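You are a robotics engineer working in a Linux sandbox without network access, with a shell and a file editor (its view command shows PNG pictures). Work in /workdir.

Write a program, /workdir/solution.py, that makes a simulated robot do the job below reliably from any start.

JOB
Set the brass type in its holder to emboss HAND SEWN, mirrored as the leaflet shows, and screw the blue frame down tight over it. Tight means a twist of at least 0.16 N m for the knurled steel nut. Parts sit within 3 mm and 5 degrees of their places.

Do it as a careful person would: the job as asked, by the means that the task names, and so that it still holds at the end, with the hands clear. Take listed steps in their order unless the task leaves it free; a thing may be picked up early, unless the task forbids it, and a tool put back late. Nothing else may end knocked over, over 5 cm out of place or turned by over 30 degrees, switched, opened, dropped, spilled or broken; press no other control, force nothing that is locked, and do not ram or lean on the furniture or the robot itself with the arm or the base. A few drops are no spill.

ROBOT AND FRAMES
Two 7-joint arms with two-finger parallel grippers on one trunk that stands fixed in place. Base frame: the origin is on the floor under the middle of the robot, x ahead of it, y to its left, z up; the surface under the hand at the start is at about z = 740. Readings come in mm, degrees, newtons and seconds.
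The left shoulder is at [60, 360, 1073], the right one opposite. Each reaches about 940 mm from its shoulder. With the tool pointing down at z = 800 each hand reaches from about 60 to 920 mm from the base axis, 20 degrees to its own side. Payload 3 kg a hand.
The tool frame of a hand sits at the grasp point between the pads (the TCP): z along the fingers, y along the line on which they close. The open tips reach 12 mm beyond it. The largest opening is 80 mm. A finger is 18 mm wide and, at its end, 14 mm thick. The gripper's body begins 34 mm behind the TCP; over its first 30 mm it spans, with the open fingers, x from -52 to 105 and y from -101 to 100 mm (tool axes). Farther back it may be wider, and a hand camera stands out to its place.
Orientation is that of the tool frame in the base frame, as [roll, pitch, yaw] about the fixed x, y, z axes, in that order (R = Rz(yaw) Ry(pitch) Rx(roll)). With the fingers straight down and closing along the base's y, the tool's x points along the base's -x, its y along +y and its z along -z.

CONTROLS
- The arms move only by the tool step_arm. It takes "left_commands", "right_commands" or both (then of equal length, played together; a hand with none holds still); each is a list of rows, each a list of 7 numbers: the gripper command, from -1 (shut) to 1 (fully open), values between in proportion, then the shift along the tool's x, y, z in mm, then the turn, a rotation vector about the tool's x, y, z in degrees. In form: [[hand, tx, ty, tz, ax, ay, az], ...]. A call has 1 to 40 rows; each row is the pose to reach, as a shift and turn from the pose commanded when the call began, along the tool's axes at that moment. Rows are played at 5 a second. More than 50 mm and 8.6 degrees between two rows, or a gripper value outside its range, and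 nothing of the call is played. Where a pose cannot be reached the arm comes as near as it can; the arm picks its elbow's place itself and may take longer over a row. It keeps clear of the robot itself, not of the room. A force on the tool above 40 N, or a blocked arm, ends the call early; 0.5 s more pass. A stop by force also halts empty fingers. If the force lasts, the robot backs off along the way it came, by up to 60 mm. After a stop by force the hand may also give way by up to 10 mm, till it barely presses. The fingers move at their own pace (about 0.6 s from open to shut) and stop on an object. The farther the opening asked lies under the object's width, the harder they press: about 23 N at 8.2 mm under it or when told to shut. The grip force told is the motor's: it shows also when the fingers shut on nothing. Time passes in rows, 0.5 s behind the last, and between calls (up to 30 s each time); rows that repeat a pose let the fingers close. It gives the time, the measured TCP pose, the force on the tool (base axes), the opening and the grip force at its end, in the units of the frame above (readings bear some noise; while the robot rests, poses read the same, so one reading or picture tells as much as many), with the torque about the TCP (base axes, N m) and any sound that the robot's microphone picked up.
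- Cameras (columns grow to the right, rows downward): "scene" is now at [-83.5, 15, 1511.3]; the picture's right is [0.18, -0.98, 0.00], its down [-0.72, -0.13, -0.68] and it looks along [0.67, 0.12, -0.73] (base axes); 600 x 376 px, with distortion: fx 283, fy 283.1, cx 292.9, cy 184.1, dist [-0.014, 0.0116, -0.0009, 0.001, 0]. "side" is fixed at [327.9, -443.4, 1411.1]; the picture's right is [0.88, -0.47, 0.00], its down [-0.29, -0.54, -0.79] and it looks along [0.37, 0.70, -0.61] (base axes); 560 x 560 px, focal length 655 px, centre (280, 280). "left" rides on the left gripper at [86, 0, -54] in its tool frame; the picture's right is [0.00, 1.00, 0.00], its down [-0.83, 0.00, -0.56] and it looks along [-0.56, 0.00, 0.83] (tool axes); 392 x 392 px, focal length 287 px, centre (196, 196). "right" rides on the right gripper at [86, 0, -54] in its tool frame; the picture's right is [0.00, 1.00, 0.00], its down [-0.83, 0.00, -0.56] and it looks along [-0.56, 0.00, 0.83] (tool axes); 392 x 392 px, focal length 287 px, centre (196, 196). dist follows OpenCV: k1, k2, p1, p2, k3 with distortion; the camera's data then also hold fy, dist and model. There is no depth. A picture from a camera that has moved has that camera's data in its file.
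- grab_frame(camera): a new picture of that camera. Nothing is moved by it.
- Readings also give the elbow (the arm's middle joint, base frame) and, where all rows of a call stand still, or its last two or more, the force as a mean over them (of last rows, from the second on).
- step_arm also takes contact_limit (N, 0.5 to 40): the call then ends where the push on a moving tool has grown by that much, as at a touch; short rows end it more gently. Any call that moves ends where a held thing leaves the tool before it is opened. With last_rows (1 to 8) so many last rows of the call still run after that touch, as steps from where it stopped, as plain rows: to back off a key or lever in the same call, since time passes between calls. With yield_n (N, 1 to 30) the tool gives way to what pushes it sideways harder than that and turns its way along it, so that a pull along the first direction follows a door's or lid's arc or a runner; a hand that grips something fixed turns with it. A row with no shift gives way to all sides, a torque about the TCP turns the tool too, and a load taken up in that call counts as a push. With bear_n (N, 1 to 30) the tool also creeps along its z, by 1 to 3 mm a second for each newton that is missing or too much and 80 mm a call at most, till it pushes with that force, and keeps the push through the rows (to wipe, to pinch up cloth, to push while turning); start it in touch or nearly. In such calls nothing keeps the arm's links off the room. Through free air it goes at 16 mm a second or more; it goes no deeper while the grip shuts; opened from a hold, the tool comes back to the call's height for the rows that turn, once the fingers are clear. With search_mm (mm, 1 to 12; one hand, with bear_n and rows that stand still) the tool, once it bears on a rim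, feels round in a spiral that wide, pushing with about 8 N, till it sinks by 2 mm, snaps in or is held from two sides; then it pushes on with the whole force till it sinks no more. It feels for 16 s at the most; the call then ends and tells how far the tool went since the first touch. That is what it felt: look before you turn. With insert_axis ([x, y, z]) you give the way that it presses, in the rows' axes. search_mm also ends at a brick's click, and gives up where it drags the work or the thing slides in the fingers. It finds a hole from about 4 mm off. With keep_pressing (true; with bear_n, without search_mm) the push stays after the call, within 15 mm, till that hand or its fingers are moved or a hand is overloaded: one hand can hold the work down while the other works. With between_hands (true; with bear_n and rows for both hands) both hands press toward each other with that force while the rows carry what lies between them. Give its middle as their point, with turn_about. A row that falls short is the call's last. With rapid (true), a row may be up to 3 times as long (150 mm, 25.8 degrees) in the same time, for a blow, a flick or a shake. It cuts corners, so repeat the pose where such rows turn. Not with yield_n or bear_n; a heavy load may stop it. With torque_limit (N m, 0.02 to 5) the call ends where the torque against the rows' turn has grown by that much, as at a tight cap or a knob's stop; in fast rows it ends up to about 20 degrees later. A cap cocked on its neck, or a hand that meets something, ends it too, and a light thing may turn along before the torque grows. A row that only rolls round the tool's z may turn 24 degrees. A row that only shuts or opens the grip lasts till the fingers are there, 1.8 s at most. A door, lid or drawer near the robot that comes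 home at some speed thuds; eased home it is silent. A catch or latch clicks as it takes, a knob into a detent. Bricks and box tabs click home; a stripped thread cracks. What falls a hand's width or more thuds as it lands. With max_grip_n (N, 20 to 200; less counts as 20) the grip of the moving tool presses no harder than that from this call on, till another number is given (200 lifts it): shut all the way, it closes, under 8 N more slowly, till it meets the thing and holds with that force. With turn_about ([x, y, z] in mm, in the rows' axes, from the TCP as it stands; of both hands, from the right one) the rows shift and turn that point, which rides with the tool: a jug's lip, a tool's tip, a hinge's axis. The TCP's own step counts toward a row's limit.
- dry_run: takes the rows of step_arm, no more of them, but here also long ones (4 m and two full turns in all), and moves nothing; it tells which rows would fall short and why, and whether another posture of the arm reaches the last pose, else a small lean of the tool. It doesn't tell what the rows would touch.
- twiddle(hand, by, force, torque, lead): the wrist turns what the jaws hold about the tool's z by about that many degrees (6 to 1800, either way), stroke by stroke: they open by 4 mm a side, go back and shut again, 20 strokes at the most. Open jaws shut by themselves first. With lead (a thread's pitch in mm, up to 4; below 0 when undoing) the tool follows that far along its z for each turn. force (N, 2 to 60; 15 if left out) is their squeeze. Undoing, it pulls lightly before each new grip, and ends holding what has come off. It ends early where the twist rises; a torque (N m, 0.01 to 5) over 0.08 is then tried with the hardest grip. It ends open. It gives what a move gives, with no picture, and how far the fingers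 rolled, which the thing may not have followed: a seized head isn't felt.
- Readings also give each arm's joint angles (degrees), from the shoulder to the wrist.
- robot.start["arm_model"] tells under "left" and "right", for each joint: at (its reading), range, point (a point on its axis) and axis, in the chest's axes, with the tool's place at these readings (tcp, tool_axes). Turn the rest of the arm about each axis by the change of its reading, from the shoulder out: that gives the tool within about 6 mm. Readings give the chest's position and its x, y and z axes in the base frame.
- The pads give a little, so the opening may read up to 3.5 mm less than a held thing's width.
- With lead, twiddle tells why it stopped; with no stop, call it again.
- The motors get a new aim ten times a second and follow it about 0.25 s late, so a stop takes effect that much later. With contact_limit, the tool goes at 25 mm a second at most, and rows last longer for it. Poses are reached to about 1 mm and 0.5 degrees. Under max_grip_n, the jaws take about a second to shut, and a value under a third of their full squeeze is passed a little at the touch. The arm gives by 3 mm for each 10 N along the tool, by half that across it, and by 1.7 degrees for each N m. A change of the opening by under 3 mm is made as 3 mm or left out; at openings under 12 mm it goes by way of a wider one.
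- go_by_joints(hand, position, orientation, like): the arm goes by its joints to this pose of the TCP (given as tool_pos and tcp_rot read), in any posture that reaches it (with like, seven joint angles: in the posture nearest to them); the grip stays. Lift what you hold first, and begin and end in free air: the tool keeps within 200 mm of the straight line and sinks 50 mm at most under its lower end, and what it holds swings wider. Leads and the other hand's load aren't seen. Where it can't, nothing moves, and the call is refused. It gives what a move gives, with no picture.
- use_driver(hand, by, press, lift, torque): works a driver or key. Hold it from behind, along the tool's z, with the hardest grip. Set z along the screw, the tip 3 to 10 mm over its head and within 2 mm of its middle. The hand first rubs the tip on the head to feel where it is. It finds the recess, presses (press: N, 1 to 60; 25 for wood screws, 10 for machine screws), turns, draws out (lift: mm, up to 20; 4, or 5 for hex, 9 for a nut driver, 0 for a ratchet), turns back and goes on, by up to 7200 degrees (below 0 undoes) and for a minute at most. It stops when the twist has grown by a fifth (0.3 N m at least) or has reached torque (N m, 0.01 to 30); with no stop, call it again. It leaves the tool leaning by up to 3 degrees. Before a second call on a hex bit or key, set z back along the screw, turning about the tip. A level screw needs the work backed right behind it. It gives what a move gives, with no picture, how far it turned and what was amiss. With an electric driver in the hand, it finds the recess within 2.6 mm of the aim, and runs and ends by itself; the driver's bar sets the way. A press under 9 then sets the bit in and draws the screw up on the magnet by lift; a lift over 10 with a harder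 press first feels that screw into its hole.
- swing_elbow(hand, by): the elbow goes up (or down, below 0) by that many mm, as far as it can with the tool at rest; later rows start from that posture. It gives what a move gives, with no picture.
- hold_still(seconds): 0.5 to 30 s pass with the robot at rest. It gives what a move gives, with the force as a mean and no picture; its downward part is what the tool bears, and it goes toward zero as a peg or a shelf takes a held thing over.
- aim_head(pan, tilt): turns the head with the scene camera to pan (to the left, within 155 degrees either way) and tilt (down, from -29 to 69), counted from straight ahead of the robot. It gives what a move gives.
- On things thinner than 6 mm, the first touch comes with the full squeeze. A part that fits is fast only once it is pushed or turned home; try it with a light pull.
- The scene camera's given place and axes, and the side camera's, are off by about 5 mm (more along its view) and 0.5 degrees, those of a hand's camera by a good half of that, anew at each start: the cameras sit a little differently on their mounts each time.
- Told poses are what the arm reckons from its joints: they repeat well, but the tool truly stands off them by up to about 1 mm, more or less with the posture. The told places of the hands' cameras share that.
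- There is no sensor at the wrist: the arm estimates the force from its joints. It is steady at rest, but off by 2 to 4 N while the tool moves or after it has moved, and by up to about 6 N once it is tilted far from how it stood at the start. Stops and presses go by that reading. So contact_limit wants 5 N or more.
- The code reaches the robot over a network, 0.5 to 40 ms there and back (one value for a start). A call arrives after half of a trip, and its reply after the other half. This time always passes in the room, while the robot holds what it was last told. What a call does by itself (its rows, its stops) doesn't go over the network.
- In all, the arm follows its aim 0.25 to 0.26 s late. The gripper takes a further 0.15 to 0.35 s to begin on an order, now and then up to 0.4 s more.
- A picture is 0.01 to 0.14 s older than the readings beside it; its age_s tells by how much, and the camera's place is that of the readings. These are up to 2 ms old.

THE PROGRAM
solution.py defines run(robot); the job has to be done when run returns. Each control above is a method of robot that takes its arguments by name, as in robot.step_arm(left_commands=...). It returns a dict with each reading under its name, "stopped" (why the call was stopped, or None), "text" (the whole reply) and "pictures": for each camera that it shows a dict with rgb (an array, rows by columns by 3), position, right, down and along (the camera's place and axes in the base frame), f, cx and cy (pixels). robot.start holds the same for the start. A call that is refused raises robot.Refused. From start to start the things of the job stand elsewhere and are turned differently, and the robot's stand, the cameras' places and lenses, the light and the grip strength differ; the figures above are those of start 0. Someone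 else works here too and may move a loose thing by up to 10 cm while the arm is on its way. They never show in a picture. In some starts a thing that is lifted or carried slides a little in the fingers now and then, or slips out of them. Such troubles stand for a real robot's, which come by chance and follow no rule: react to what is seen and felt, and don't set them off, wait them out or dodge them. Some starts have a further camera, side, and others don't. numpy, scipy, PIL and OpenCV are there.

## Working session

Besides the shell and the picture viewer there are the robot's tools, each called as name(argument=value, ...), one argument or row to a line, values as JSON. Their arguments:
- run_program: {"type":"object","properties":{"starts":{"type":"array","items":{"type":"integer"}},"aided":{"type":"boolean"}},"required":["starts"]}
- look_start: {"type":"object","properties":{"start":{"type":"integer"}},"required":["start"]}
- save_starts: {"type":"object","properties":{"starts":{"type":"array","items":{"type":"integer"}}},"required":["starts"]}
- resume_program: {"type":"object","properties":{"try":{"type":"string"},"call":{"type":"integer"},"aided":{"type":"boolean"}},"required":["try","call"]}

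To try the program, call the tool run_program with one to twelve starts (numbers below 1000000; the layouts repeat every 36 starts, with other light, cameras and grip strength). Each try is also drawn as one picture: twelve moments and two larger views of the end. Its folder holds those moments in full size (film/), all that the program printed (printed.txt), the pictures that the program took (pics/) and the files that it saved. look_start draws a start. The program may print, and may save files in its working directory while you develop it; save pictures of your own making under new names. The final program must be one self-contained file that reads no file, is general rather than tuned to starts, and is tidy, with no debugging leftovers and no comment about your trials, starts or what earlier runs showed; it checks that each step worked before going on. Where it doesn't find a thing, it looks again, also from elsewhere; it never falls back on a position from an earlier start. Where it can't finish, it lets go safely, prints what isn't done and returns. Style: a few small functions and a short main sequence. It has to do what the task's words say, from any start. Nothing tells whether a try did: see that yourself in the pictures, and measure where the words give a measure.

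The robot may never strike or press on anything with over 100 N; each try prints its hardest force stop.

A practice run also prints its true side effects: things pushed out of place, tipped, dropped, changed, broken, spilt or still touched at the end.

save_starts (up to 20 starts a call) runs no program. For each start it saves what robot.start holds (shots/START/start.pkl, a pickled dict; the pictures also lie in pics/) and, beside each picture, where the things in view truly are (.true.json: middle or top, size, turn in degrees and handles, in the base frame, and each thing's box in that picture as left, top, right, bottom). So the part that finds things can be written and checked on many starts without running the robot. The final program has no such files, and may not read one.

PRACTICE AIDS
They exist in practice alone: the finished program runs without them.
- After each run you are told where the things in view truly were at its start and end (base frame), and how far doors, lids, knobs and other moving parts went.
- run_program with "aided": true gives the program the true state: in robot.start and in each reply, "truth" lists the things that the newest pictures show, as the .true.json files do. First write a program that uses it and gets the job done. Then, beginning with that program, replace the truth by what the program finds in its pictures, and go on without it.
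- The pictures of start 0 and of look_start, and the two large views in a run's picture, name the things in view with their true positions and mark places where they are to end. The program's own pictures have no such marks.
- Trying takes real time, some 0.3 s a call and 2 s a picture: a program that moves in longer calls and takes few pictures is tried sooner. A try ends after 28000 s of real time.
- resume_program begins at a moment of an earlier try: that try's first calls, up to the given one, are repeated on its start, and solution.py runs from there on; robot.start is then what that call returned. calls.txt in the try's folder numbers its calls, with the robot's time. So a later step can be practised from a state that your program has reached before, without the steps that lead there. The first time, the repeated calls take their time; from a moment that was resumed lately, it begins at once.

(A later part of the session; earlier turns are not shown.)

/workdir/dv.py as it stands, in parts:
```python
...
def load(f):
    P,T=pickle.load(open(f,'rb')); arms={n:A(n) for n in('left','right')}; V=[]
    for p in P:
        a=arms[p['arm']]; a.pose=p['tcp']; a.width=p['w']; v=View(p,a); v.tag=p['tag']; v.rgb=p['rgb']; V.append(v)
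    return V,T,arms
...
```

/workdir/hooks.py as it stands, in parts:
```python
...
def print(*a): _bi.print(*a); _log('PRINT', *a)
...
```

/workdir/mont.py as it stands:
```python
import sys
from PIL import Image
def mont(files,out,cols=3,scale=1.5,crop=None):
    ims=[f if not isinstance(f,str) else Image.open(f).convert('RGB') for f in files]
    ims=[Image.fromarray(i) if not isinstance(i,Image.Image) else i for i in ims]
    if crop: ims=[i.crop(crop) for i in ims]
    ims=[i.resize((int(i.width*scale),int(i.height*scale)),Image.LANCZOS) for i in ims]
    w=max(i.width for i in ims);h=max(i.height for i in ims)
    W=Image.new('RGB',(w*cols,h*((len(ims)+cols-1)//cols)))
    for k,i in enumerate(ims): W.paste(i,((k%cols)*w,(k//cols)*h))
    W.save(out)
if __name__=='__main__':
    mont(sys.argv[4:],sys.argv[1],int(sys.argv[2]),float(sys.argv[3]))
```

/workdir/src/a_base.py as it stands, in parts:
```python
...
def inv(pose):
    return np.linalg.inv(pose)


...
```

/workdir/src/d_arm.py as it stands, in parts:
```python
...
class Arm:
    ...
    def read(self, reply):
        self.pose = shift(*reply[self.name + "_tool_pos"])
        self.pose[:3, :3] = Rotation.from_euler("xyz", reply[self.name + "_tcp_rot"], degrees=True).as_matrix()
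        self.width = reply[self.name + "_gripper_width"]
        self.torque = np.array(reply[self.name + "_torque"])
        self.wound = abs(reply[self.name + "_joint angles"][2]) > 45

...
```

```bash
cd /workdir && cat src/d_arm.py src/e_find.py src/f_parts.py
```

```text
# ---------------------------------------------------------------- arms

SHUT = 0.0


class Arm:
    """One arm with its gripper and its camera."""

    def __init__(self, robot, name):
        self.robot, self.name = robot, name
        self.side = 1 if name == "left" else -1
        self.shoulder = np.add(robot.start["chest position"], robot.start["arm_model"][name]["point"][0])
        self.rest = shift(620, self.side * 580, TABLE + 340) @ DOWN
        self.lens = np.eye(4)           # from the camera's told place to its true one
        self.balance = None             # undoes the camera's colour cast
        self.load = None                # the thing in the fingers
        self.grip = None                # the pose of the tool in that thing's frame
        self.read(robot.start)
        self.aim, self.opening = self.pose, 80.0

    def read(self, reply):
        self.pose = shift(*reply[self.name + "_tool_pos"])
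        self.pose[:3, :3] = Rotation.from_euler("xyz", reply[self.name + "_tcp_rot"], degrees=True).as_matrix()
        self.width = reply[self.name + "_gripper_width"]
        self.torque = np.array(reply[self.name + "_torque"])
        self.wound = abs(reply[self.name + "_joint angles"][2]) > 45

    def unwind(self):
        """Brings the joints back to the middle of their ranges, with the hand at its rest."""
        angles = Rotation.from_matrix(self.rest[:3, :3]).as_euler("xyz", degrees=True)
        with suppress(self.robot.Refused):
            self.read(self.robot.go_by_joints(hand=self.name, position=self.rest[:3, 3].tolist(),
                                              orientation=angles.tolist(), like=[-20, 15, 0, 100, 0, 65, -20]))
            self.aim = self.pose

    def easy_yaw(self, point):
        """The tool's heading in the middle of the wrist's range."""
        return heading(point - self.shoulder) - self.side * 45

    def yaw(self, pose):
        """The tool's heading, counted so that it runs through the wrist's range without a jump."""
        easy, level = self.easy_yaw(pose[:3, 3]), pose @ DOWN
        return easy + wrap(heading([level[0, 0] + level[1, 1], level[1, 0] - level[0, 1]]) - easy)

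    def strain(self, pose):
        """How far a pose turns the wrist from the middle of its range."""
        return abs(self.yaw(pose) - self.easy_yaw(pose[:3, 3]))

    def reaches(self, pose):
        """A quick guess whether the arm can take a pose."""
        flange = apply(pose, [0, 0, -207]) - self.shoulder
        wrist = flange - 88 * unit(flange - pose[:3, 2] * (flange @ pose[:3, 2]))
        return 205 < np.linalg.norm(wrist) < 714 and self.strain(pose) < 145

    def path(self, start, goal, step=45.0):
        """Poses from start to goal, one for each row."""
        yaws = np.array([self.yaw(start), self.yaw(goal)])
        leans = np.array([rotvec(turn(z=-yaw) @ pose @ DOWN) for yaw, pose in zip(yaws, (start, goal))])
        angle = abs(yaws[1] - yaws[0]) + np.linalg.norm(leans[1] - leans[0])
        count = int(max(gap(start, goal) / step, angle / 8)) + 1
        mixes = [np.array([1 - k / count, k / count]) for k in range(1, count + 1)]
        return [at(mix @ [start[:3, 3], goal[:3, 3]], turn(z=mix @ yaws) @ turn(*mix @ leans) @ DOWN) for mix in mixes]

    def rows(self, poses):
        """The command that follows the poses, with turns that count on past half a circle."""
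        rows, turned = [], np.zeros(3)
        for move in (inv(self.aim) @ pose for pose in poses):
            short = rotvec(move)
            turned = min(short, short - 360 * unit(short), key=lambda option: np.linalg.norm(option - turned))
            rows.append([min(self.opening, 80) / 40 - 1, *move[:3, 3], *turned])
        return {self.name + "_commands": np.array(rows).tolist()}

    def can_follow(self, poses):
        try:
            return "fall short" not in self.robot.dry_run(**self.rows(poses[::-(2 + len(poses) // 40)][::-1]))["text"]
        except self.robot.Refused:
            return False

    def play(self, poses, **options):
        """Follows the poses. Returns why the arm stopped, if it did."""
        for first in range(0, len(poses), 21):
            part = poses[first:first + 21]
            reply = self.robot.step_arm(**self.rows(part), **options)
            self.read(reply)
            short = gap(self.pose, part[-1]) > 12 or swing(self.pose, part[-1]) > 8
            stopped = reply["stopped"] or ("it fell short" if short else None)
            self.aim = self.pose if stopped or "bear_n" in options else part[-1]
            if self.load and self.width < 6:
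                raise Trouble(f"the {self.load.name} slipped out of the fingers")
            if stopped:
                return stopped
        return None

    def move(self, goal, step=45.0, **options):
        return self.play(self.path(self.aim, goal, step) + [goal] * 2, **options)

    def set_fingers(self, opening):
        self.opening = opening
        self.play([self.aim] * 2)

    def look(self):
        return View(self.robot.grab_frame(camera=self.name)["pictures"][self.name], self)

# ---------------------------------------------------------------- finding things

@dataclass(eq=False)
class Thing:
    name: str                           # a sign, UNREAD, "nut", "frame", "holder" or "leaflet"
    shape: Shape
    pose: np.ndarray

    @property
    def middle(self):
        return apply(self.pose, self.shape.middle)

    def covers(self, point):
        """Whether a point lies within this thing or under it."""
        point, above = apply(inv(self.pose), [point, point + [0, 0, 100]])
        return self.shape.hides(point[None], above)[0]


def find_patch(colour, inner, outer, height):
    """The pose at which a map is best filled within the box inner, and best left free from there out to outer."""
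    colour = np.float32(np.nan_to_num(colour, nan=0.3))[::2, ::2]
    half = int(outer[:, 0].max() / CELL / 2) + 4
    cells = grid(*[np.arange(-half, half + 1) * CELL * 2] * 2, [0])
    colour, best = cv2.copyMakeBorder(colour, *[half] * 4, cv2.BORDER_CONSTANT), (-1, None)
    for yaw in range(-180, 0, 2):
        local = apply(turn(z=-yaw), cells)
        inside, around = [((local >= part.min(0)) & (local <= part.max(0))).all(1) for part in (inner, outer)]
        around &= ~inside
        pattern = np.float32(inside / inside.sum() - around / around.sum()).reshape(2 * half + 1, -1)
        _, score, _, (column, row) = cv2.minMaxLoc(cv2.filter2D(colour, -1, pattern)[half:-half, half:-half])
        if score > best[0]:
            best = score, shift(*MAP[2 * row, 2 * column] + [0, 0, height]) @ turn(z=yaw)
    return best[1]


def settle(name, shape, pose, views):
    met, pose = seek(shape, pose, views)
    if met < 0.12:
        raise Trouble(f"the {name} is not to be seen")
    return Thing(name, shape, pose)


def find_holder(views):
    pose = find_patch(chart(views, "grey", DECK), box(287, 50, -1, 1), box(315, 100, -1, 1), 0)
    handle = [sum(v.sample(v.wood, apply(pose, grid([-4, 0, 4], side * np.arange(70, 115, 3), [18]))[None]).sum()
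                  for v in views) for side in (1, -1)]
    return settle("holder", HOLDER, pose @ turn(z=180 * np.argmax(handle)), views)


def find_frame(views, height=14):
    pose = find_patch(chart(views, "blue", height + 4), box(285, 44, -1, 1), box(315, 80, -1, 1), height)
    return settle("frame", FRAME, pose, views)


def find_fallen_frame(views):
    """The frame on its rest, on the table or on the holder, level or not."""
    blue = [find_patch(chart(views, "blue", z + 4), box(285, 44, -1, 1), box(315, 80, -1, 1), z) for z in (0, 14, DECK, STUD_TOP)]
    level = [seek(FRAME, pose, views) for pose in blue]
    starts = [pose @ turn(x=roll) for _, pose in level for roll in (-15, 0, 15)]
    loose = [fit(FRAME, pose, views, (5, 5, 5, 4, 4, 4), reaches=(8, 6, 4, 3, 2, 2))[::-1] for pose in starts]
    met, pose = best_of([(met + 0.05, pose) for met, pose in level] + loose)
    if met < 0.3:
        raise Trouble("the frame is not to be seen")
    return Thing("frame", FRAME, pose)


def find_leaflet(views):
    pose = find_patch(chart(views, "grey", 0), box(420, 30, -1, 1, y=15), box(460, 60, -1, 1), 0)
    return settle("leaflet", LEAFLET, pose, views)

# The width of each sign's block, and its outlines as it prints, in tenths of a mm.
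SIGNS = {
    "diamond": (14.0, "0,66 48,0 0,-66 -48,0"),
    "blank": (12.0, ""),
    "A": (19.1, "19,78 75,-78 42,-78 28,-39 -28,-39 -42,-78 -75,-78 -19,78; 0,46 -18,-12 18,-12"),
    "B": (18.0, "-69,78 20,78 56,60 60,28 42,4 64,-14 70,-40 54,-68 24,-78 -69,-78; "
                "34,-22 16,-10 -34,-10 -34,-51 22,-51 34,-40; 26,42 12,52 -34,52 -34,16 12,16 25,25"),
    "D": (17.7, "-69,78 5,78 47,60 69,15 67,-26 52,-55 16,-78 -69,-78; -35,50 7,50 33,25 33,-22 7,-51 -35,-51"),
    "E": (15.6, "-63,78 57,78 57,51 -28,51 -28,15 51,15 51,-12 -28,-12 -28,-50 63,-50 63,-78 -63,-78"),
    "H": (17.2, "-66,78 -33,78 -33,16 33,16 33,78 66,78 66,-78 33,-78 33,-13 -33,-13 -33,-78 -66,-78"),
    "M": (20.0, "-79,78 -32,78 0,-30 32,78 79,78 79,-78 48,-78 48,30 12,-78 -12,-78 -48,30 -48,-78 -79,-78"),
    "N": (16.4, "66,78 66,-78 26,-78 -35,35 -35,-78 -66,-78 -66,78 -26,78 35,-35 35,78"),
    "S": (16.0, "34,74 52,61 60,47 59,39 32,34 18,50 -4,54 -20,50 -28,36 -25,28 -14,20 40,7 55,-3 66,-27 61,-54 46,-69 "
                "19,-78 -25,-77 -44,-70 -61,-55 -66,-35 -36,-31 -17,-51 10,-53 30,-43 32,-30 17,-17 -32,-5 -51,7 -61,28 "
                "-56,55 -43,69 -22,77 3,79"),
    "T": (15.2, "-67,78 67,78 67,50 17,50 17,-78 -17,-78 -17,50 -67,50"),
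    "W": (25.0, "105,78 66,-78 26,-78 0,35 -26,-78 -66,-78 -105,78 -72,78 -46,-36 -18,78 18,78 46,-36 72,78"),
}
UNREAD = "unread"
BLOCKS = {sign: block_shape(width, 26 if sign == "blank" else 29) for sign, (width, _) in SIGNS.items()}
FACE = grid(np.arange(-14, 14.1, 0.25), np.arange(-11, 11.1, 0.25), [32]).reshape(113, 89, 3)


def draw_sign(width, outlines):
    """The mirrored sign as FACE samples it."""
    half = int(width * 2 - 3)
    picture = np.zeros(((2 * half + 1) * 5, 75 * 5), np.uint8)
    corners = [np.int32([corner.split(",") for corner in outline.split()]) for outline in outlines.split(";")]
    cv2.fillPoly(picture, [np.int32(c[:, ::-1] * [2, -2] + [187, half * 5 + 2]) for c in corners], 255)
    return cv2.GaussianBlur(np.float32(cv2.resize(picture, None, fx=0.2, fy=0.2, interpolation=cv2.INTER_AREA)), (0, 0), 1.2)


GLYPHS = {sign: draw_sign(*data) for sign, data in SIGNS.items() if sign != "blank"}


def read_sign(pose, views):
    """How well the best sign matches the block's face, that sign, and the pose turned to suit it."""
    facing = np.array([unit(v.camera[:3, 3] - apply(pose, [0, 0, 30])) @ pose[:3, 2] for v in views])
    weights = np.clip(facing - 0.35, 0, 1) ** 2
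    readings = [(0.0, UNREAD, pose)]
    for turned in (pose, pose @ turn(z=180)) if weights.any() else ():
        faces = [v.sample(v.tone[..., 0], apply(turned, FACE)) for v in views]
        for sign, glyph in GLYPHS.items():
            edge = (len(FACE) - len(glyph)) // 2 - 7
            matches = [cv2.matchTemplate(face[edge:len(FACE) - edge], glyph, cv2.TM_CCOEFF_NORMED).max() for face in faces]
            readings.append((np.average(matches, weights=weights), sign, turned))
    return best_of(readings)


def meet(views, points):
    """Where the lines from the cameras through a point each come closest."""
    rays = [unit(point - view.camera[:3, 3]) for view, point in zip(views, points)]
    across = [1.001 * np.eye(3) - np.outer(ray, ray) for ray in rays]
    return np.linalg.solve(sum(across), sum(a @ point for a, point in zip(across, points)))


def cover_best(shape, pose, views, scores):
    """Shifts a shape to where its outline covers the most of a score in each view. Returns that sum and the pose."""
    middle, total, places = apply(pose, shape.middle), 0, []
    for view, score in zip(views, scores):
        scale = view.focus / apply(inv(view.camera), middle)[2]
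        half, play, pixel = int(28 * scale), int(8 * scale), view.project(middle)
        outline = np.zeros((2 * half + 1, 2 * half + 1), np.float32)
        for body in shape.bodies:
            paint(outline, view.project(apply(pose, body)) - pixel + half, 1)
        window = cv2.getRectSubPix(score, (2 * (half + play) + 1,) * 2, tuple(pixel))
        _, best, _, offset = cv2.minMaxLoc(cv2.matchTemplate(window, outline, cv2.TM_CCORR))
        places.append(middle + view.camera[:3, :2] @ np.subtract(offset, play) / scale)
        total += best / scale ** 2
    return total, shift(*meet(views, places) - middle) @ pose


RESTS = np.array([(0, 0, 1), (0, 0, -1), (1, 0, 0), (-1, 0, 0), (0, 0.985, -0.174), (0, -0.985, -0.174)])


def lay_down(shape, pose):
    """The pose in which a part comes to rest on its nearest side, on the table or on a tray."""
    up = pose[:3, :3] @ RESTS[np.argmax(RESTS @ pose[2, :3])]
    middle = shift(*apply(pose, shape.middle))
    pose = middle @ turn(*unit(np.cross(up, [0, 0, 1])) * np.degrees(np.arccos(min(up[2], 1)))) @ inv(middle) @ pose
    lowest = apply(pose, shape.corners)[:, 2].min() - TABLE - 0.3
    return shift(z=(TRAY if lowest > TRAY / 2 else 0) - lowest) @ pose


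def fit_part(name, pose, views):
    """Fits a block or nut, flat on its support unless leaning suits clearly better. Returns its match, name and pose."""
    shape = NUT if name == "nut" else BLOCKS[name]
    pose, met = fit(shape, pose, views, (5, 5, 5, 6, 6, 10), shift(*apply(pose, shape.middle)), (6, 5, 4, 3, 2, 2))
    flat, met_flat = fit(shape, lay_down(shape, pose), views, (5, 5, 0.15, 0.01, 0.01, 10), reaches=(4, 3, 2, 2))
    if tilt(pose @ inv(flat)) < 4 and gap(pose, flat) < 4:
        met_flat = max(met, met_flat)
    return best_of([(met, name, pose), (met_flat + 0.06, name, flat)])


def brass_middle(spot, views):
    """The middle of the brass that all views show near a spot."""
    points = grid(*[np.arange(-24, 25, 3)] * 2, np.arange(2, 62, 3))
    for _ in range(3):
        near = points + [*spot[:2], TABLE]
        brass = np.prod([v.sample(v.brass * v.free, near[None])[0] for v in views], 0) * (np.hypot(*points[:, :2].T) < 24)
        if brass.sum() < 60:
            return None
        spot = brass @ near / brass.sum()
    return spot


def guess_block(middle, views):
    """For each way in which a block may lie, the poses and signs whose outlines cover the brass best."""
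    scores = [np.float32(2.0 * v.brass + 0.7 * v.dark - 1) * v.free for v in views]
    for lean, spin in [(0, 0), (180, 0), *product((28, 60, 95, 125, 155), (0, 45, 90, 135))]:
        poses = [shift(*middle) @ turn(z=yaw) @ turn(x=lean) @ turn(z=spin) @ shift(z=-14) for yaw in range(0, 360, 18)]
        guesses = [best_of((*cover_best(BLOCKS[sign], pose, views, scores), sign) for sign in ("blank", "E", "A", "W"))
                   for pose in poses[:20 if lean % 180 else 10]]
        yield from ranked(guesses)[:3]


def find_block(spot, views):
    """The type block near a spot, standing, leaning or lying; None if there is none."""
    middle = brass_middle(spot, views)
    if middle is None:
        return None
    fits = [fit_part(sign, pose, views) for _, pose, sign in guess_block(middle, views)]
    fits = [best_of(fit_part(s, pose, views) for s in ("blank", "diamond", "S", "D", "M", "W")) for *_, pose in ranked(fits)[:5]]
    fits += [(met + 0.15, sign, pose) for match, sign, turned in (read_sign(pose, views) for *_, pose in fits)
             if match > 0.7 and tilt(turned) < 50 for met, _, pose in [fit_part(sign, turned, views)]]
    met, sign, pose = best_of(fits)
    match, read, turned = read_sign(pose, views)
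    if met < 0.5:
        return None
    if match > 0.7 and tilt(pose) < 50:
        return Thing(read, BLOCKS[read], turned)
    return Thing("blank" if sign == "blank" and tilt(pose) < 50 else UNREAD, BLOCKS[sign], pose)


def nut_marks(view, points):
    """How much darker each point is than a ring of steel round it."""
    steel = np.where(cv2.dilate(np.uint8(view.grey), np.ones((3, 3))) * view.free > 0, view.light, 0)
    ring = np.min([view.sample(steel, points + offset) for offset in circle(6, 0, count=8)[1:]], 0)
    return (ring - view.sample(np.where(view.free > 0, view.light, 9), points)) * (ring > np.log(75))


def find_nut(spot, views):
    """The nut near a spot, flat or leaning; None if there is none."""
    points = grid(*[np.arange(-22, 22.1, 0.5)] * 2, [15]).reshape(89, 89, 3) + [*spot[:2], TABLE]
    marks = [cv2.GaussianBlur(np.maximum(nut_marks(v, points), 0), (0, 0), 2) for v in views]
    holes = [points[np.unravel_index(mark.argmax(), mark.shape)] for mark in marks]
    attitudes = [turn()] + [turn(z=yaw) @ turn(x=40) for yaw in range(0, 360, 30)]
    met, _, pose = best_of(fit_part("nut", shift(*hole) @ attitude @ shift(z=-11), views)
                           for hole, attitude in product([meet(views, holes), *holes], attitudes))
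    return Thing("nut", NUT, pose) if met > 0.5 else None


def find_spots(views):
    """Places at which the views show brass, and places at which they show something like a nut."""
    brass = cv2.GaussianBlur(np.nan_to_num(chart(views, "brass", 16)), (0, 0), 7 / CELL)
    steel = np.max([nut_marks(view, MAP + [0, 0, 13]) for view in views], 0)
    return [("block", spot) for spot in peaks(brass, 0.3, 28)] + [("nut", spot) for spot in peaks(steel, 0.25, 20)]
```

```bash
cd /workdir && cat hooks.py exp2.py build.sh sm.py lg.sh
```

```text
# ======== development hooks
import pickle as _pk, time as _time, traceback as _tb, builtins as _bi
np.set_printoptions(precision=1, suppress=True, linewidth=200)
_LOG = open('log.txt', 'w'); _PICS = []; _S = dict(t=0, n=0, truth=[], depth=0)
def _log(*a): _bi.print('%6.1f #%d' % (_S['t'], _S['n']), ' ' * _S['depth'], *a, file=_LOG, flush=True)
def print(*a): _bi.print(*a); _log('PRINT', *a)
def _fmt(x):
    if isinstance(x, np.ndarray) and x.shape == (4, 4): return '<%s y%.1f t%.1f>' % (x[:3, 3] - [0, 0, TABLE * (x[2, 3] > 500)], heading(x[:, 0]), tilt(x))
    if isinstance(x, Thing): return x.name + _fmt(x.pose)
    if isinstance(x, Grasp): return 'G(%s %s o%.0f)' % (x.arm.name, _fmt(x.tool), x.opening)
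    if isinstance(x, (Arm,)): return x.name
    if isinstance(x, (Bench, View, Shape)) or callable(x): return ''
    if isinstance(x, (list, tuple)): return '(' + ' '.join(_fmt(y) for y in x[:4]) + ')'
    if isinstance(x, float): return '%.2f' % x
    if isinstance(x, np.ndarray) and x.ndim > 1: return ''
    return str(x)
class _Robot:
    def __init__(s, r): s._r = r; s.start = r.start; s.Refused = r.Refused
    def __getattr__(s, k):
        def f(**kw):
            try: r = getattr(s._r, k)(**kw)
            except s.Refused as e: _log('REFUSED', k, e); raise
            finally: _S['n'] += 1
            _S['t'] = r.get('time', _S['t']); _S['r'] = r if 'left_tool_pos' in r else _S.get('r')
            if k == 'grab_frame': _S['pic'] = r['pictures'][kw['camera']]; _S['truth'] = r.get('truth', [])
            if k == 'dry_run' and 'fall short' in r['text']: _log('dry:', r['text'].split('(')[-1][:110] if 0 else r['text'][r['text'].find('('):][:130].replace('\n', ' '))
            if k == 'go_by_joints': _log('UNWIND', kw['hand'], np.array(r[kw['hand'] + '_tool_pos']), np.round(r[kw['hand'] + '_joint angles']), r['stopped'])
            if k == 'step_arm':
                h = 'left' if 'left_commands' in kw else 'right'; o = {a: b for a, b in kw.items() if 'commands' not in a}
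                _log('.', h[0], len(kw[h + '_commands']), o or '', np.array(r[h + '_tool_pos']), 'F', np.array(r[h + '_contact_force']), 'Tz', r[h + '_torque'][2], 'w', r[h + '_gripper_width'], r[h + '_grasp_force'], 'j', np.round(r[h + '_joint angles']).astype(int), (r['stopped'] or '')[:130], r.get('sound', ''))
            return r
        return f
def _wrap(name, result=True):
    f = globals()[name]
    def g(*a, **k):
        _log(name, *[_fmt(x) for x in a]); _S['depth'] += 1
        try: r = f(*a, **k)
        finally: _S['depth'] -= 1
        if r is not None and result: _log(name, '->', _fmt(r))
        return r
    globals()[name] = g
for _n in 'survey inspect find_block find_nut look_over restage take set_down check_grip hover lower seated set_block set_frame screw_nut start_nut recover find_holder find_frame find_leaflet twist put_aside'.split(): _wrap(_n)
_fit = fit
def fit(shape, pose, views, spread, *a, **k):
    r = _fit(shape, pose, views, spread, *a, **k)
    if len(views) == 1 and _PICS:
        near = [t for t in _S['truth'] if np.linalg.norm(np.array(t['centre']) - apply(r[0], shape.middle)) < 12]
        _log('  fit', _fmt(r[0]), 'met %.2f' % r[1], 'moved', (inv(pose) @ r[0])[:3, 3], rotvec(inv(pose) @ r[0]), [(t['name'][:8], t['centre'], t['yaw'], t['tilt']) for t in near])
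        _PICS[-1]['fits'].append((shape.points, r[0]))
    return r
import zlib as _zl, base64 as _b64
_RESUME = None; _persist = persist; _STEP = [0]
def _shape_name(s):
    return next(k for k, v in {**BLOCKS, 'HOLDER': HOLDER, 'FRAME': FRAME, 'NUT': NUT, 'LEAFLET': LEAFLET}.items() if v is s)
def _pack(x):
    if isinstance(x, Thing): return dict(_thing=(x.name, _shape_name(x.shape), x.pose))
    if isinstance(x, (list, tuple)): return type(x)(_pack(y) for y in x)
    return x
def _unpack(x):
    if isinstance(x, dict): n, s, p = x['_thing']; return Thing(n, BLOCKS.get(s) or globals()[s], p)
    if isinstance(x, (list, tuple)): return type(x)(_unpack(y) for y in x)
    return x
def persist(bench, *a):
    k = _STEP[0]; _STEP[0] += 1
    if _RESUME:
        st = _pk.loads(_zl.decompress(_b64.b64decode(_RESUME)))
        if k < st['step']: return
        if k == st['step']:
            _S['n'] = st['n']; vars(bench).update({a: _unpack(b) for a, b in st['bench'].items()})
            for arm, d in zip(bench.arms, st['arms']): vars(arm).update(d)
    st = dict(step=k, n=_S['n'], bench={a: _pack(b) for a, b in vars(bench).items() if a not in ('left', 'right', 'arms', 'outlooks')},
              arms=[{a: b for a, b in vars(arm).items() if a not in ('robot', 'load')} for arm in bench.arms])
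    open('state%d.z' % k, 'wb').write(_zl.compress(_pk.dumps(st)))
    return _persist(bench, *a)
_look = Arm.look
def _lk(self):
    v = _look(self); _PICS.append(dict(_S['pic'], tcp=self.pose, w=self.width, arm=self.name, lens=self.lens, truth=_S['truth'], fits=[], t=_S['t'], n=_S['n'])); _log('pic', len(_PICS) - 1, *[(t['centre'], t['yaw'], t['tilt']) for t in _S['truth'] if 'nut' in t['name'] and np.linalg.norm(np.array(t['centre']) - self.pose[:3, 3]) < 20]); return v
Arm.look = _lk
_run = run
def run(robot):
    t0 = _time.process_time()
    try: _run(_Robot(robot))
    except Exception: _log(_tb.format_exc()); _bi.print(_tb.format_exc()[-700:])
    _bi.print('t', _S['t'], 'calls', _S['n'], 'pics', len(_PICS), 'cpu', round(_time.process_time() - t0))
    for p in _PICS: p['rgb'] = cv2.imencode('.png', p['rgb'])[1]
    _pk.dump(_PICS, open('pics.pkl', 'wb'))


_hover = hover; _D = dict(n=0, rng=None, last=None)
def hover(bench, place, above):
    arm = bench.left
    rng = _D['rng'] = _D['rng'] or np.random.default_rng(int(bench.holder.pose[0, 3] * 100))
    name = arm.load.name
    if _D['n'] < 6 and _D['last'] != _STEP[0] and rng.random() < {'nut': 0.7, 'frame': 0.6}.get(name, 0.25):
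        _D['n'] += 1; _D['last'] = _STEP[0]
        goal = bench.holder.pose @ shift(*above) @ place @ arm.grip
        base = bench.frame.pose if bench.frame is not None and rng.random() < 0.35 else bench.holder.pose
        point = apply(base, [rng.uniform(-130, 130), rng.uniform(-25, 25), 0]); point[2] = TRAVEL
        if name == 'frame':
            point = arm.pose[:3, 3] + rng.uniform(0.1, 0.9) * (goal[:3, 3] - arm.pose[:3, 3]); point[2] = TRAVEL
        way = unit((point - arm.pose[:3, 3]) * [1, 1, 0])
        if bench.can_visit(arm, [at(point - 40 * way, goal), at(point + 20 * way, goal)]):
            bench.travel(arm, at(point - 40 * way, goal))
            _log('INJECT', name, point, apply(inv(bench.holder.pose), point))
            arm.opening = arm.width + 10
            arm.move(at(point + 20 * way, goal), 15)
            arm.set_fingers(SHUT)
    return _hover(bench, place, above)
cd /workdir; cat src/a_base.py src/b_view.py src/c_shapes.py src/d_arm.py src/e_find.py src/f_parts.py src/g_bench.py src/h_handle.py src/i_job.py | sed 's/^# -------/\n&/' | cat -s > /dev/null
python3 - "$@" <<'P'
import sys,glob,re
s='\n'.join(open(f).read() for f in sorted(glob.glob('src/*.py')))
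s=re.sub(r'\n{4,}','\n\n\n',s)
for f in sys.argv[1:]: s+=open(f).read()
open('solution.py','w').write(s); compile(s,'solution.py','exec')
P
"""summary of dev runs"""
import sys,re
for d in sys.argv[1:]:
    L=open(d+'/log.txt').read().split('\n')
    tw=[float(l.split()[-1]) for l in L if 'twist ->' in l]
    cnt=lambda s:sum(s in l for l in L)
    print('==',d,'t',[l for l in L if l.strip()][-1].split()[0],'restage',cnt(' restage  '),'dry',cnt('dry:'),'40N',cnt('passed its limit'),'twists',len(tw),'last8',tw[-8:])
    for l in L:
        if re.search('PRINT|REFUSED|Error|passed its limit|left the|thud|blocked',l): print('   ',re.sub(r' j \[.*?\]','',l)[:210])
#!/bin/bash
# lg.sh run t0 t1 [width]
grep -v "^ *[0-9.]* #[0-9]*  *\(pic\|fit\)" $1/log.txt | sed -e 's/ j \[[^]]*\]//' -e 's/stopped in row/STOP/' -e 's/(left hand): the force on the tool//' -e "s/{'contact_limit': \([0-9]*\)}/cl\1/" -e 's/  */ /g' | awk -v a=$2 -v b=$3 '$1>=a && $1<=b' | cut -c1-${4:-120}
```

```bash
cd /workdir && cp -r src src_bak_024 && cat ed.py mkres.py && python3 - <<'P'
import glob,pickle,zlib,numpy as np
np.set_printoptions(precision=0,suppress=True)
for d in sorted(glob.glob('runs/022_*')+glob.glob('runs/021_*')):
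    try: st=pickle.loads(zlib.decompress(open(d+'/state12.z','rb').read()))
    except Exception as e: continue
    b=st['bench']
    print(d[5:],[(k[0],s[:2]) for k,s in b['spots'] if k=='block'],sum(k=='nut' for k,s in b['spots']),[p['_thing'][0] for p in b['loose']])
P
```

```text
def sub(f,a,b):
    f='/workdir/src/'+f if not f.startswith('/') else f
    s=open(f).read(); assert s.count(a)==1,(f,a,s.count(a)); open(f,'w').write(s.replace(a,b))
def fn(f,name,new):
    """replace a top-level function"""
    import re
    f='/workdir/src/'+f; s=open(f).read()
    m=re.search(r'^def %s\(.*?(?=^\S|\Z)'%name,s,re.S|re.M); assert m,name
    open(f,'w').write(s[:m.start()]+(new.strip('\n')+'\n\n\n' if new else '')+s[m.end():])
import sys,base64,zlib,pickle,subprocess
z=open(f'{sys.argv[1]}/state{sys.argv[2]}.z','rb').read()
open('/tmp/res.py','w').write('\n_RESUME=%r\n'%base64.b64encode(z))
subprocess.run(['bash','build.sh','hooks.py','/tmp/res.py',*sys.argv[3:]])
print('call',pickle.loads(zlib.decompress(z))['n'])
021_start154 [('b', array([ 615., -265.]))] 1 ['B', 'nut', 'M', 'T', 'nut']
021_start157 [('b', array([ 665., -265.]))] 1 ['B', 'nut', 'nut', 'M', 'T']
021_start159 [('b', array([ 665., -315.]))] 0 ['B', 'nut', 'nut', 'M', 'T']
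022_start183 [('b', array([ 715., -315.]))] 0 ['B', 'nut', 'M', 'T', 'nut']
022_start191 [('b', array([ 715., -215.]))] 1 ['B', 'M', 'T', 'nut', 'nut']
022_start198 [('b', array([ 715., -315.]))] 0 ['B', 'nut', 'nut', 'M', 'T']
022_start203 [('b', array([ 662., -265.]))] 0 ['B', 'M', 'T', 'nut', 'nut']
022_start204 [('b', array([ 612., -315.]))] 0 ['B', 'nut', 'M', 'T', 'nut']
022_start205 [('b', array([ 615., -165.]))] 1 ['B', 'nut', 'nut', 'M', 'T']
022_start207 [('b', array([ 618., -215.]))] 1 ['B', 'M', 'T', 'nut', 'nut']
022_start208 [('b', array([ 615., -315.]))] 0 ['B', 'nut', 'M', 'T', 'nut']
022_start211 [('b', array([ 615., -265.]))] 0 ['B', 'nut', 'T', 'M', 'nut']
022_start212 [('b', array([ 612., -215.]))] 1 ['B', 'nut', 'M', 'T', 'nut']
022_start214 [('b', array([ 592., -102.])), ('b', array([ 652., -105.])), ('b', array([ 662., -315.]))] 0 ['B', 'nut', 'nut']
022_start215 [('b', array([ 612., -315.]))] 0 ['B', 'T', 'M', 'nut', 'nut']
```

```bash
cd /workdir && python3 - <<'P'
import json,glob,numpy as np
res=[]
for s in range(36):
    T={}
    for f in glob.glob(f'shots/{s}/pics/*.true.json'):
        j=json.load(open(f)); j=j if isinstance(j,list) else j.get('things',j)
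        for t in j: T[t['name']]=t
    if s==0: print(list(T))
    h=[t for n,t in T.items() if 'holder' in n]
    if not h: continue
    h=h[0]; a=np.radians(h['yaw']); R=np.array([[np.cos(a),np.sin(a)],[-np.sin(a),np.cos(a)]])
    L=[(np.round(R@(np.array(t['centre'][:2])-h['centre'][:2])+[0,47.5]),n) for n,t in T.items() if 'type' in n or 'nut' in n or 'block' in n or 'spacer' in n]
    L=[(max(abs(p[0])-160,abs(p[1])-50),tuple(p),n) for p,n in L]
    res.append((min(L)[0],s,h['yaw'],min(L)[1:]))
for r in sorted(res)[:8]: print(r)
P
```

```text
['type holder', 'diamond type block', 'letter n type block', 'letter w type block', 'letter e type block', 'letter s type block', 'blank space block', 'letter d type block', 'letter a type block', 'letter h type block', 'blue clamp frame', 'knurled steel nut', 'letter m type block']
(np.float64(-2.0), 0, -92.0, ((np.float64(0.0), np.float64(48.0)), 'type holder'))
(np.float64(-2.0), 1, -90.0, ((np.float64(0.0), np.float64(48.0)), 'type holder'))
(np.float64(-2.0), 2, -85.0, ((np.float64(0.0), np.float64(48.0)), 'type holder'))
(np.float64(-2.0), 3, -85.0, ((np.float64(0.0), np.float64(48.0)), 'type holder'))
(np.float64(-2.0), 4, -84.0, ((np.float64(0.0), np.float64(48.0)), 'type holder'))
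(np.float64(-2.0), 5, -90.0, ((np.float64(0.0), np.float64(48.0)), 'type holder'))
(np.float64(-2.0), 6, -93.0, ((np.float64(0.0), np.float64(48.0)), 'type holder'))
(np.float64(-2.0), 7, -96.0, ((np.float64(0.0), np.float64(48.0)), 'type holder'))
```

View /workdir/start0/pics/000_scene.png

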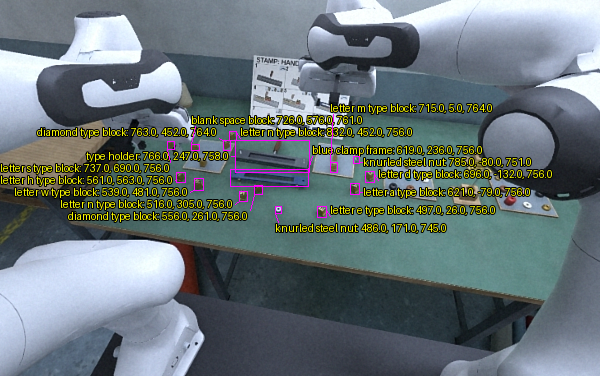

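```bash
cd /workdir && cat dv.py | head -60; python3 - <<'P'
import glob,pickle,zlib,numpy as np
np.set_printoptions(precision=0,suppress=True)
res=[]
for d in sorted(glob.glob('runs/0[12]*_*')):
    try: st=pickle.loads(zlib.decompress(open(d+'/state2.z','rb').read()))
    except Exception as e: continue
    b=st['bench']; H=np.linalg.inv(b['holder']['_thing'][2])
    L=[((H@p['_thing'][2])[:2,3],p['_thing'][0]) for p in b['loose']]
    if L: res.append(min((max(abs(p[0])-160,abs(p[1])-50),tuple(p.round()),n,d) for p,n in L))
for r in sorted(res)[:6]: print(r)
P
```

```text
"""offline helpers"""
import pickle,glob,time,os,sys
from types import SimpleNamespace as NS
from mont import mont
for f in ['a_base','b_view','c_shapes','e_find','f_parts']:
    if os.path.exists(f'/workdir/src/{f}.py'): exec(compile(open(f'/workdir/src/{f}.py').read(),f'src/{f}.py','exec'))
np.set_printoptions(precision=2,suppress=True,linewidth=170)
class A:
    def __init__(s,n): s.name=n; s.lens=np.eye(4); s.balance=None
def load(f):
    P,T=pickle.load(open(f,'rb')); arms={n:A(n) for n in('left','right')}; V=[]
    for p in P:
        a=arms[p['arm']]; a.pose=p['tcp']; a.width=p['w']; v=View(p,a); v.tag=p['tag']; v.rgb=p['rgb']; V.append(v)
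    return V,T,arms
def classes(v):
    im=np.zeros(v.free.shape+(3,),np.uint8)
    for m,c in((v.table,(0,90,0)),(v.grey,(170,170,170)),(v.blue,(0,0,255)),(v.wood,(200,0,0)),(v.brass,(255,230,0)),(v.dark,(90,0,90))): im[m]=c
    im[v.free==0]//=3
    return im
def overlay(v,items,K=4,size=100,centre=None,reach=2):
    im=cv2.resize(v.rgb,None,fx=K,fy=K,interpolation=cv2.INTER_CUBIC)
    for shape,pose in items:
        pts,_,off,st=find_edges(shape,pose,v,reach)
        for u,o,s in zip(v.project(pts),off,st): cv2.circle(im,tuple(int(a) for a in (u+.5)*K),1+(K>4),(0,255,255) if s*np.exp(-o*o)>.4 else (255,0,0),-1)
    if size is None: return im
    c=v.project(apply(items[0][1],[0,0,12]) if centre is None else centre); c=np.clip(c,size/2,392-size/2).astype(int)
    return im[(c[1]-size//2)*K:(c[1]+size//2)*K,(c[0]-size//2)*K:(c[0]+size//2)*K]
RUNS=sorted(glob.glob('/workdir/runs/01[2-4]_start*/data.pkl'))
def loadrun(d):
    P=pickle.load(open(d+'/pics.pkl','rb')); arms={n:A(n) for n in('left','right')}; V=[]
    for p in P:
        p['rgb']=cv2.imdecode(p['rgb'],1)
        a=arms[p['arm']]; b=A(a.name); b.balance=a.balance; b.pose=p['tcp']; b.width=p['w']; b.lens=P[-1]['lens'] if P[-1]['arm']==p['arm'] else p['lens']
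        v=View(p,b); a.balance=b.balance; v.rgb=p['rgb']; v.p=p; V.append(v)
    return V
def showfits(v,K=4,size=None,centre=None):
    im=cv2.resize(v.rgb,None,fx=K,fy=K,interpolation=cv2.INTER_CUBIC)
    for pts,pose in v.p['fits']:
        for u in v.project(apply(pose,pts)): cv2.circle(im,tuple(int(a) for a in (u+.5)*K),1,(255,0,0),-1)
    if size is None: return im
    c=v.project(np.array(centre,float)); c=np.clip(c,size/2,392-size/2).astype(int)
    return im[(c[1]-size//2)*K:(c[1]+size//2)*K,(c[0]-size//2)*K:(c[0]+size//2)*K]
def rundir(r): return glob.glob(f'/workdir/runs/{r[:3]}_start{r[3:]}')[0]
def views_of(d,ks,P=None):
    P=P or pickle.load(open(d+'/pics.pkl','rb')); V=[]
    def mk(p,bal):
        p=dict(p,rgb=cv2.imdecode(p['rgb'],1)); b=A(p['arm']); b.balance=bal; b.pose=p['tcp']; b.width=p['w']; b.lens=[q for q in P if q['arm']==p['arm']][-1]['lens'] if np.allclose(p['lens'],np.eye(4)) else p['lens']
        v=View(p,b); v.rgb=p['rgb']; v.p=p; return v
    return [mk(P[k],mk(next(q for q in P if q['arm']==P[k]['arm']),None).arm.balance) for k in ks]
def sheet(ims,out,cols=4):
    ims=list(ims)
    while len(ims)%cols: ims.append(ims[0]*0)
    cv2.imwrite(out,np.vstack([np.hstack(ims[i:i+cols]) for i in range(0,len(ims),cols)])[...,::-1])
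(np.float64(-28.508436783195975), (np.float64(-74.0), np.float64(-21.0)), 'nut', 'runs/021_start157')
(np.float64(6.496175234404404), (np.float64(-132.0), np.float64(-56.0)), 'H', 'runs/020_start128')
(np.float64(6.950972519367497), (np.float64(-132.0), np.float64(-57.0)), 'H', 'runs/019_start92')
(np.float64(7.429862768849148), (np.float64(166.0), np.float64(57.0)), 'unread', 'runs/020_start114')
(np.float64(12.176480235032187), (np.float64(-172.0), np.float64(-12.0)), 'A', 'runs/020_start141')
(np.float64(14.371792267248054), (np.float64(-174.0), np.float64(60.0)), 'W', 'runs/022_start207')
```

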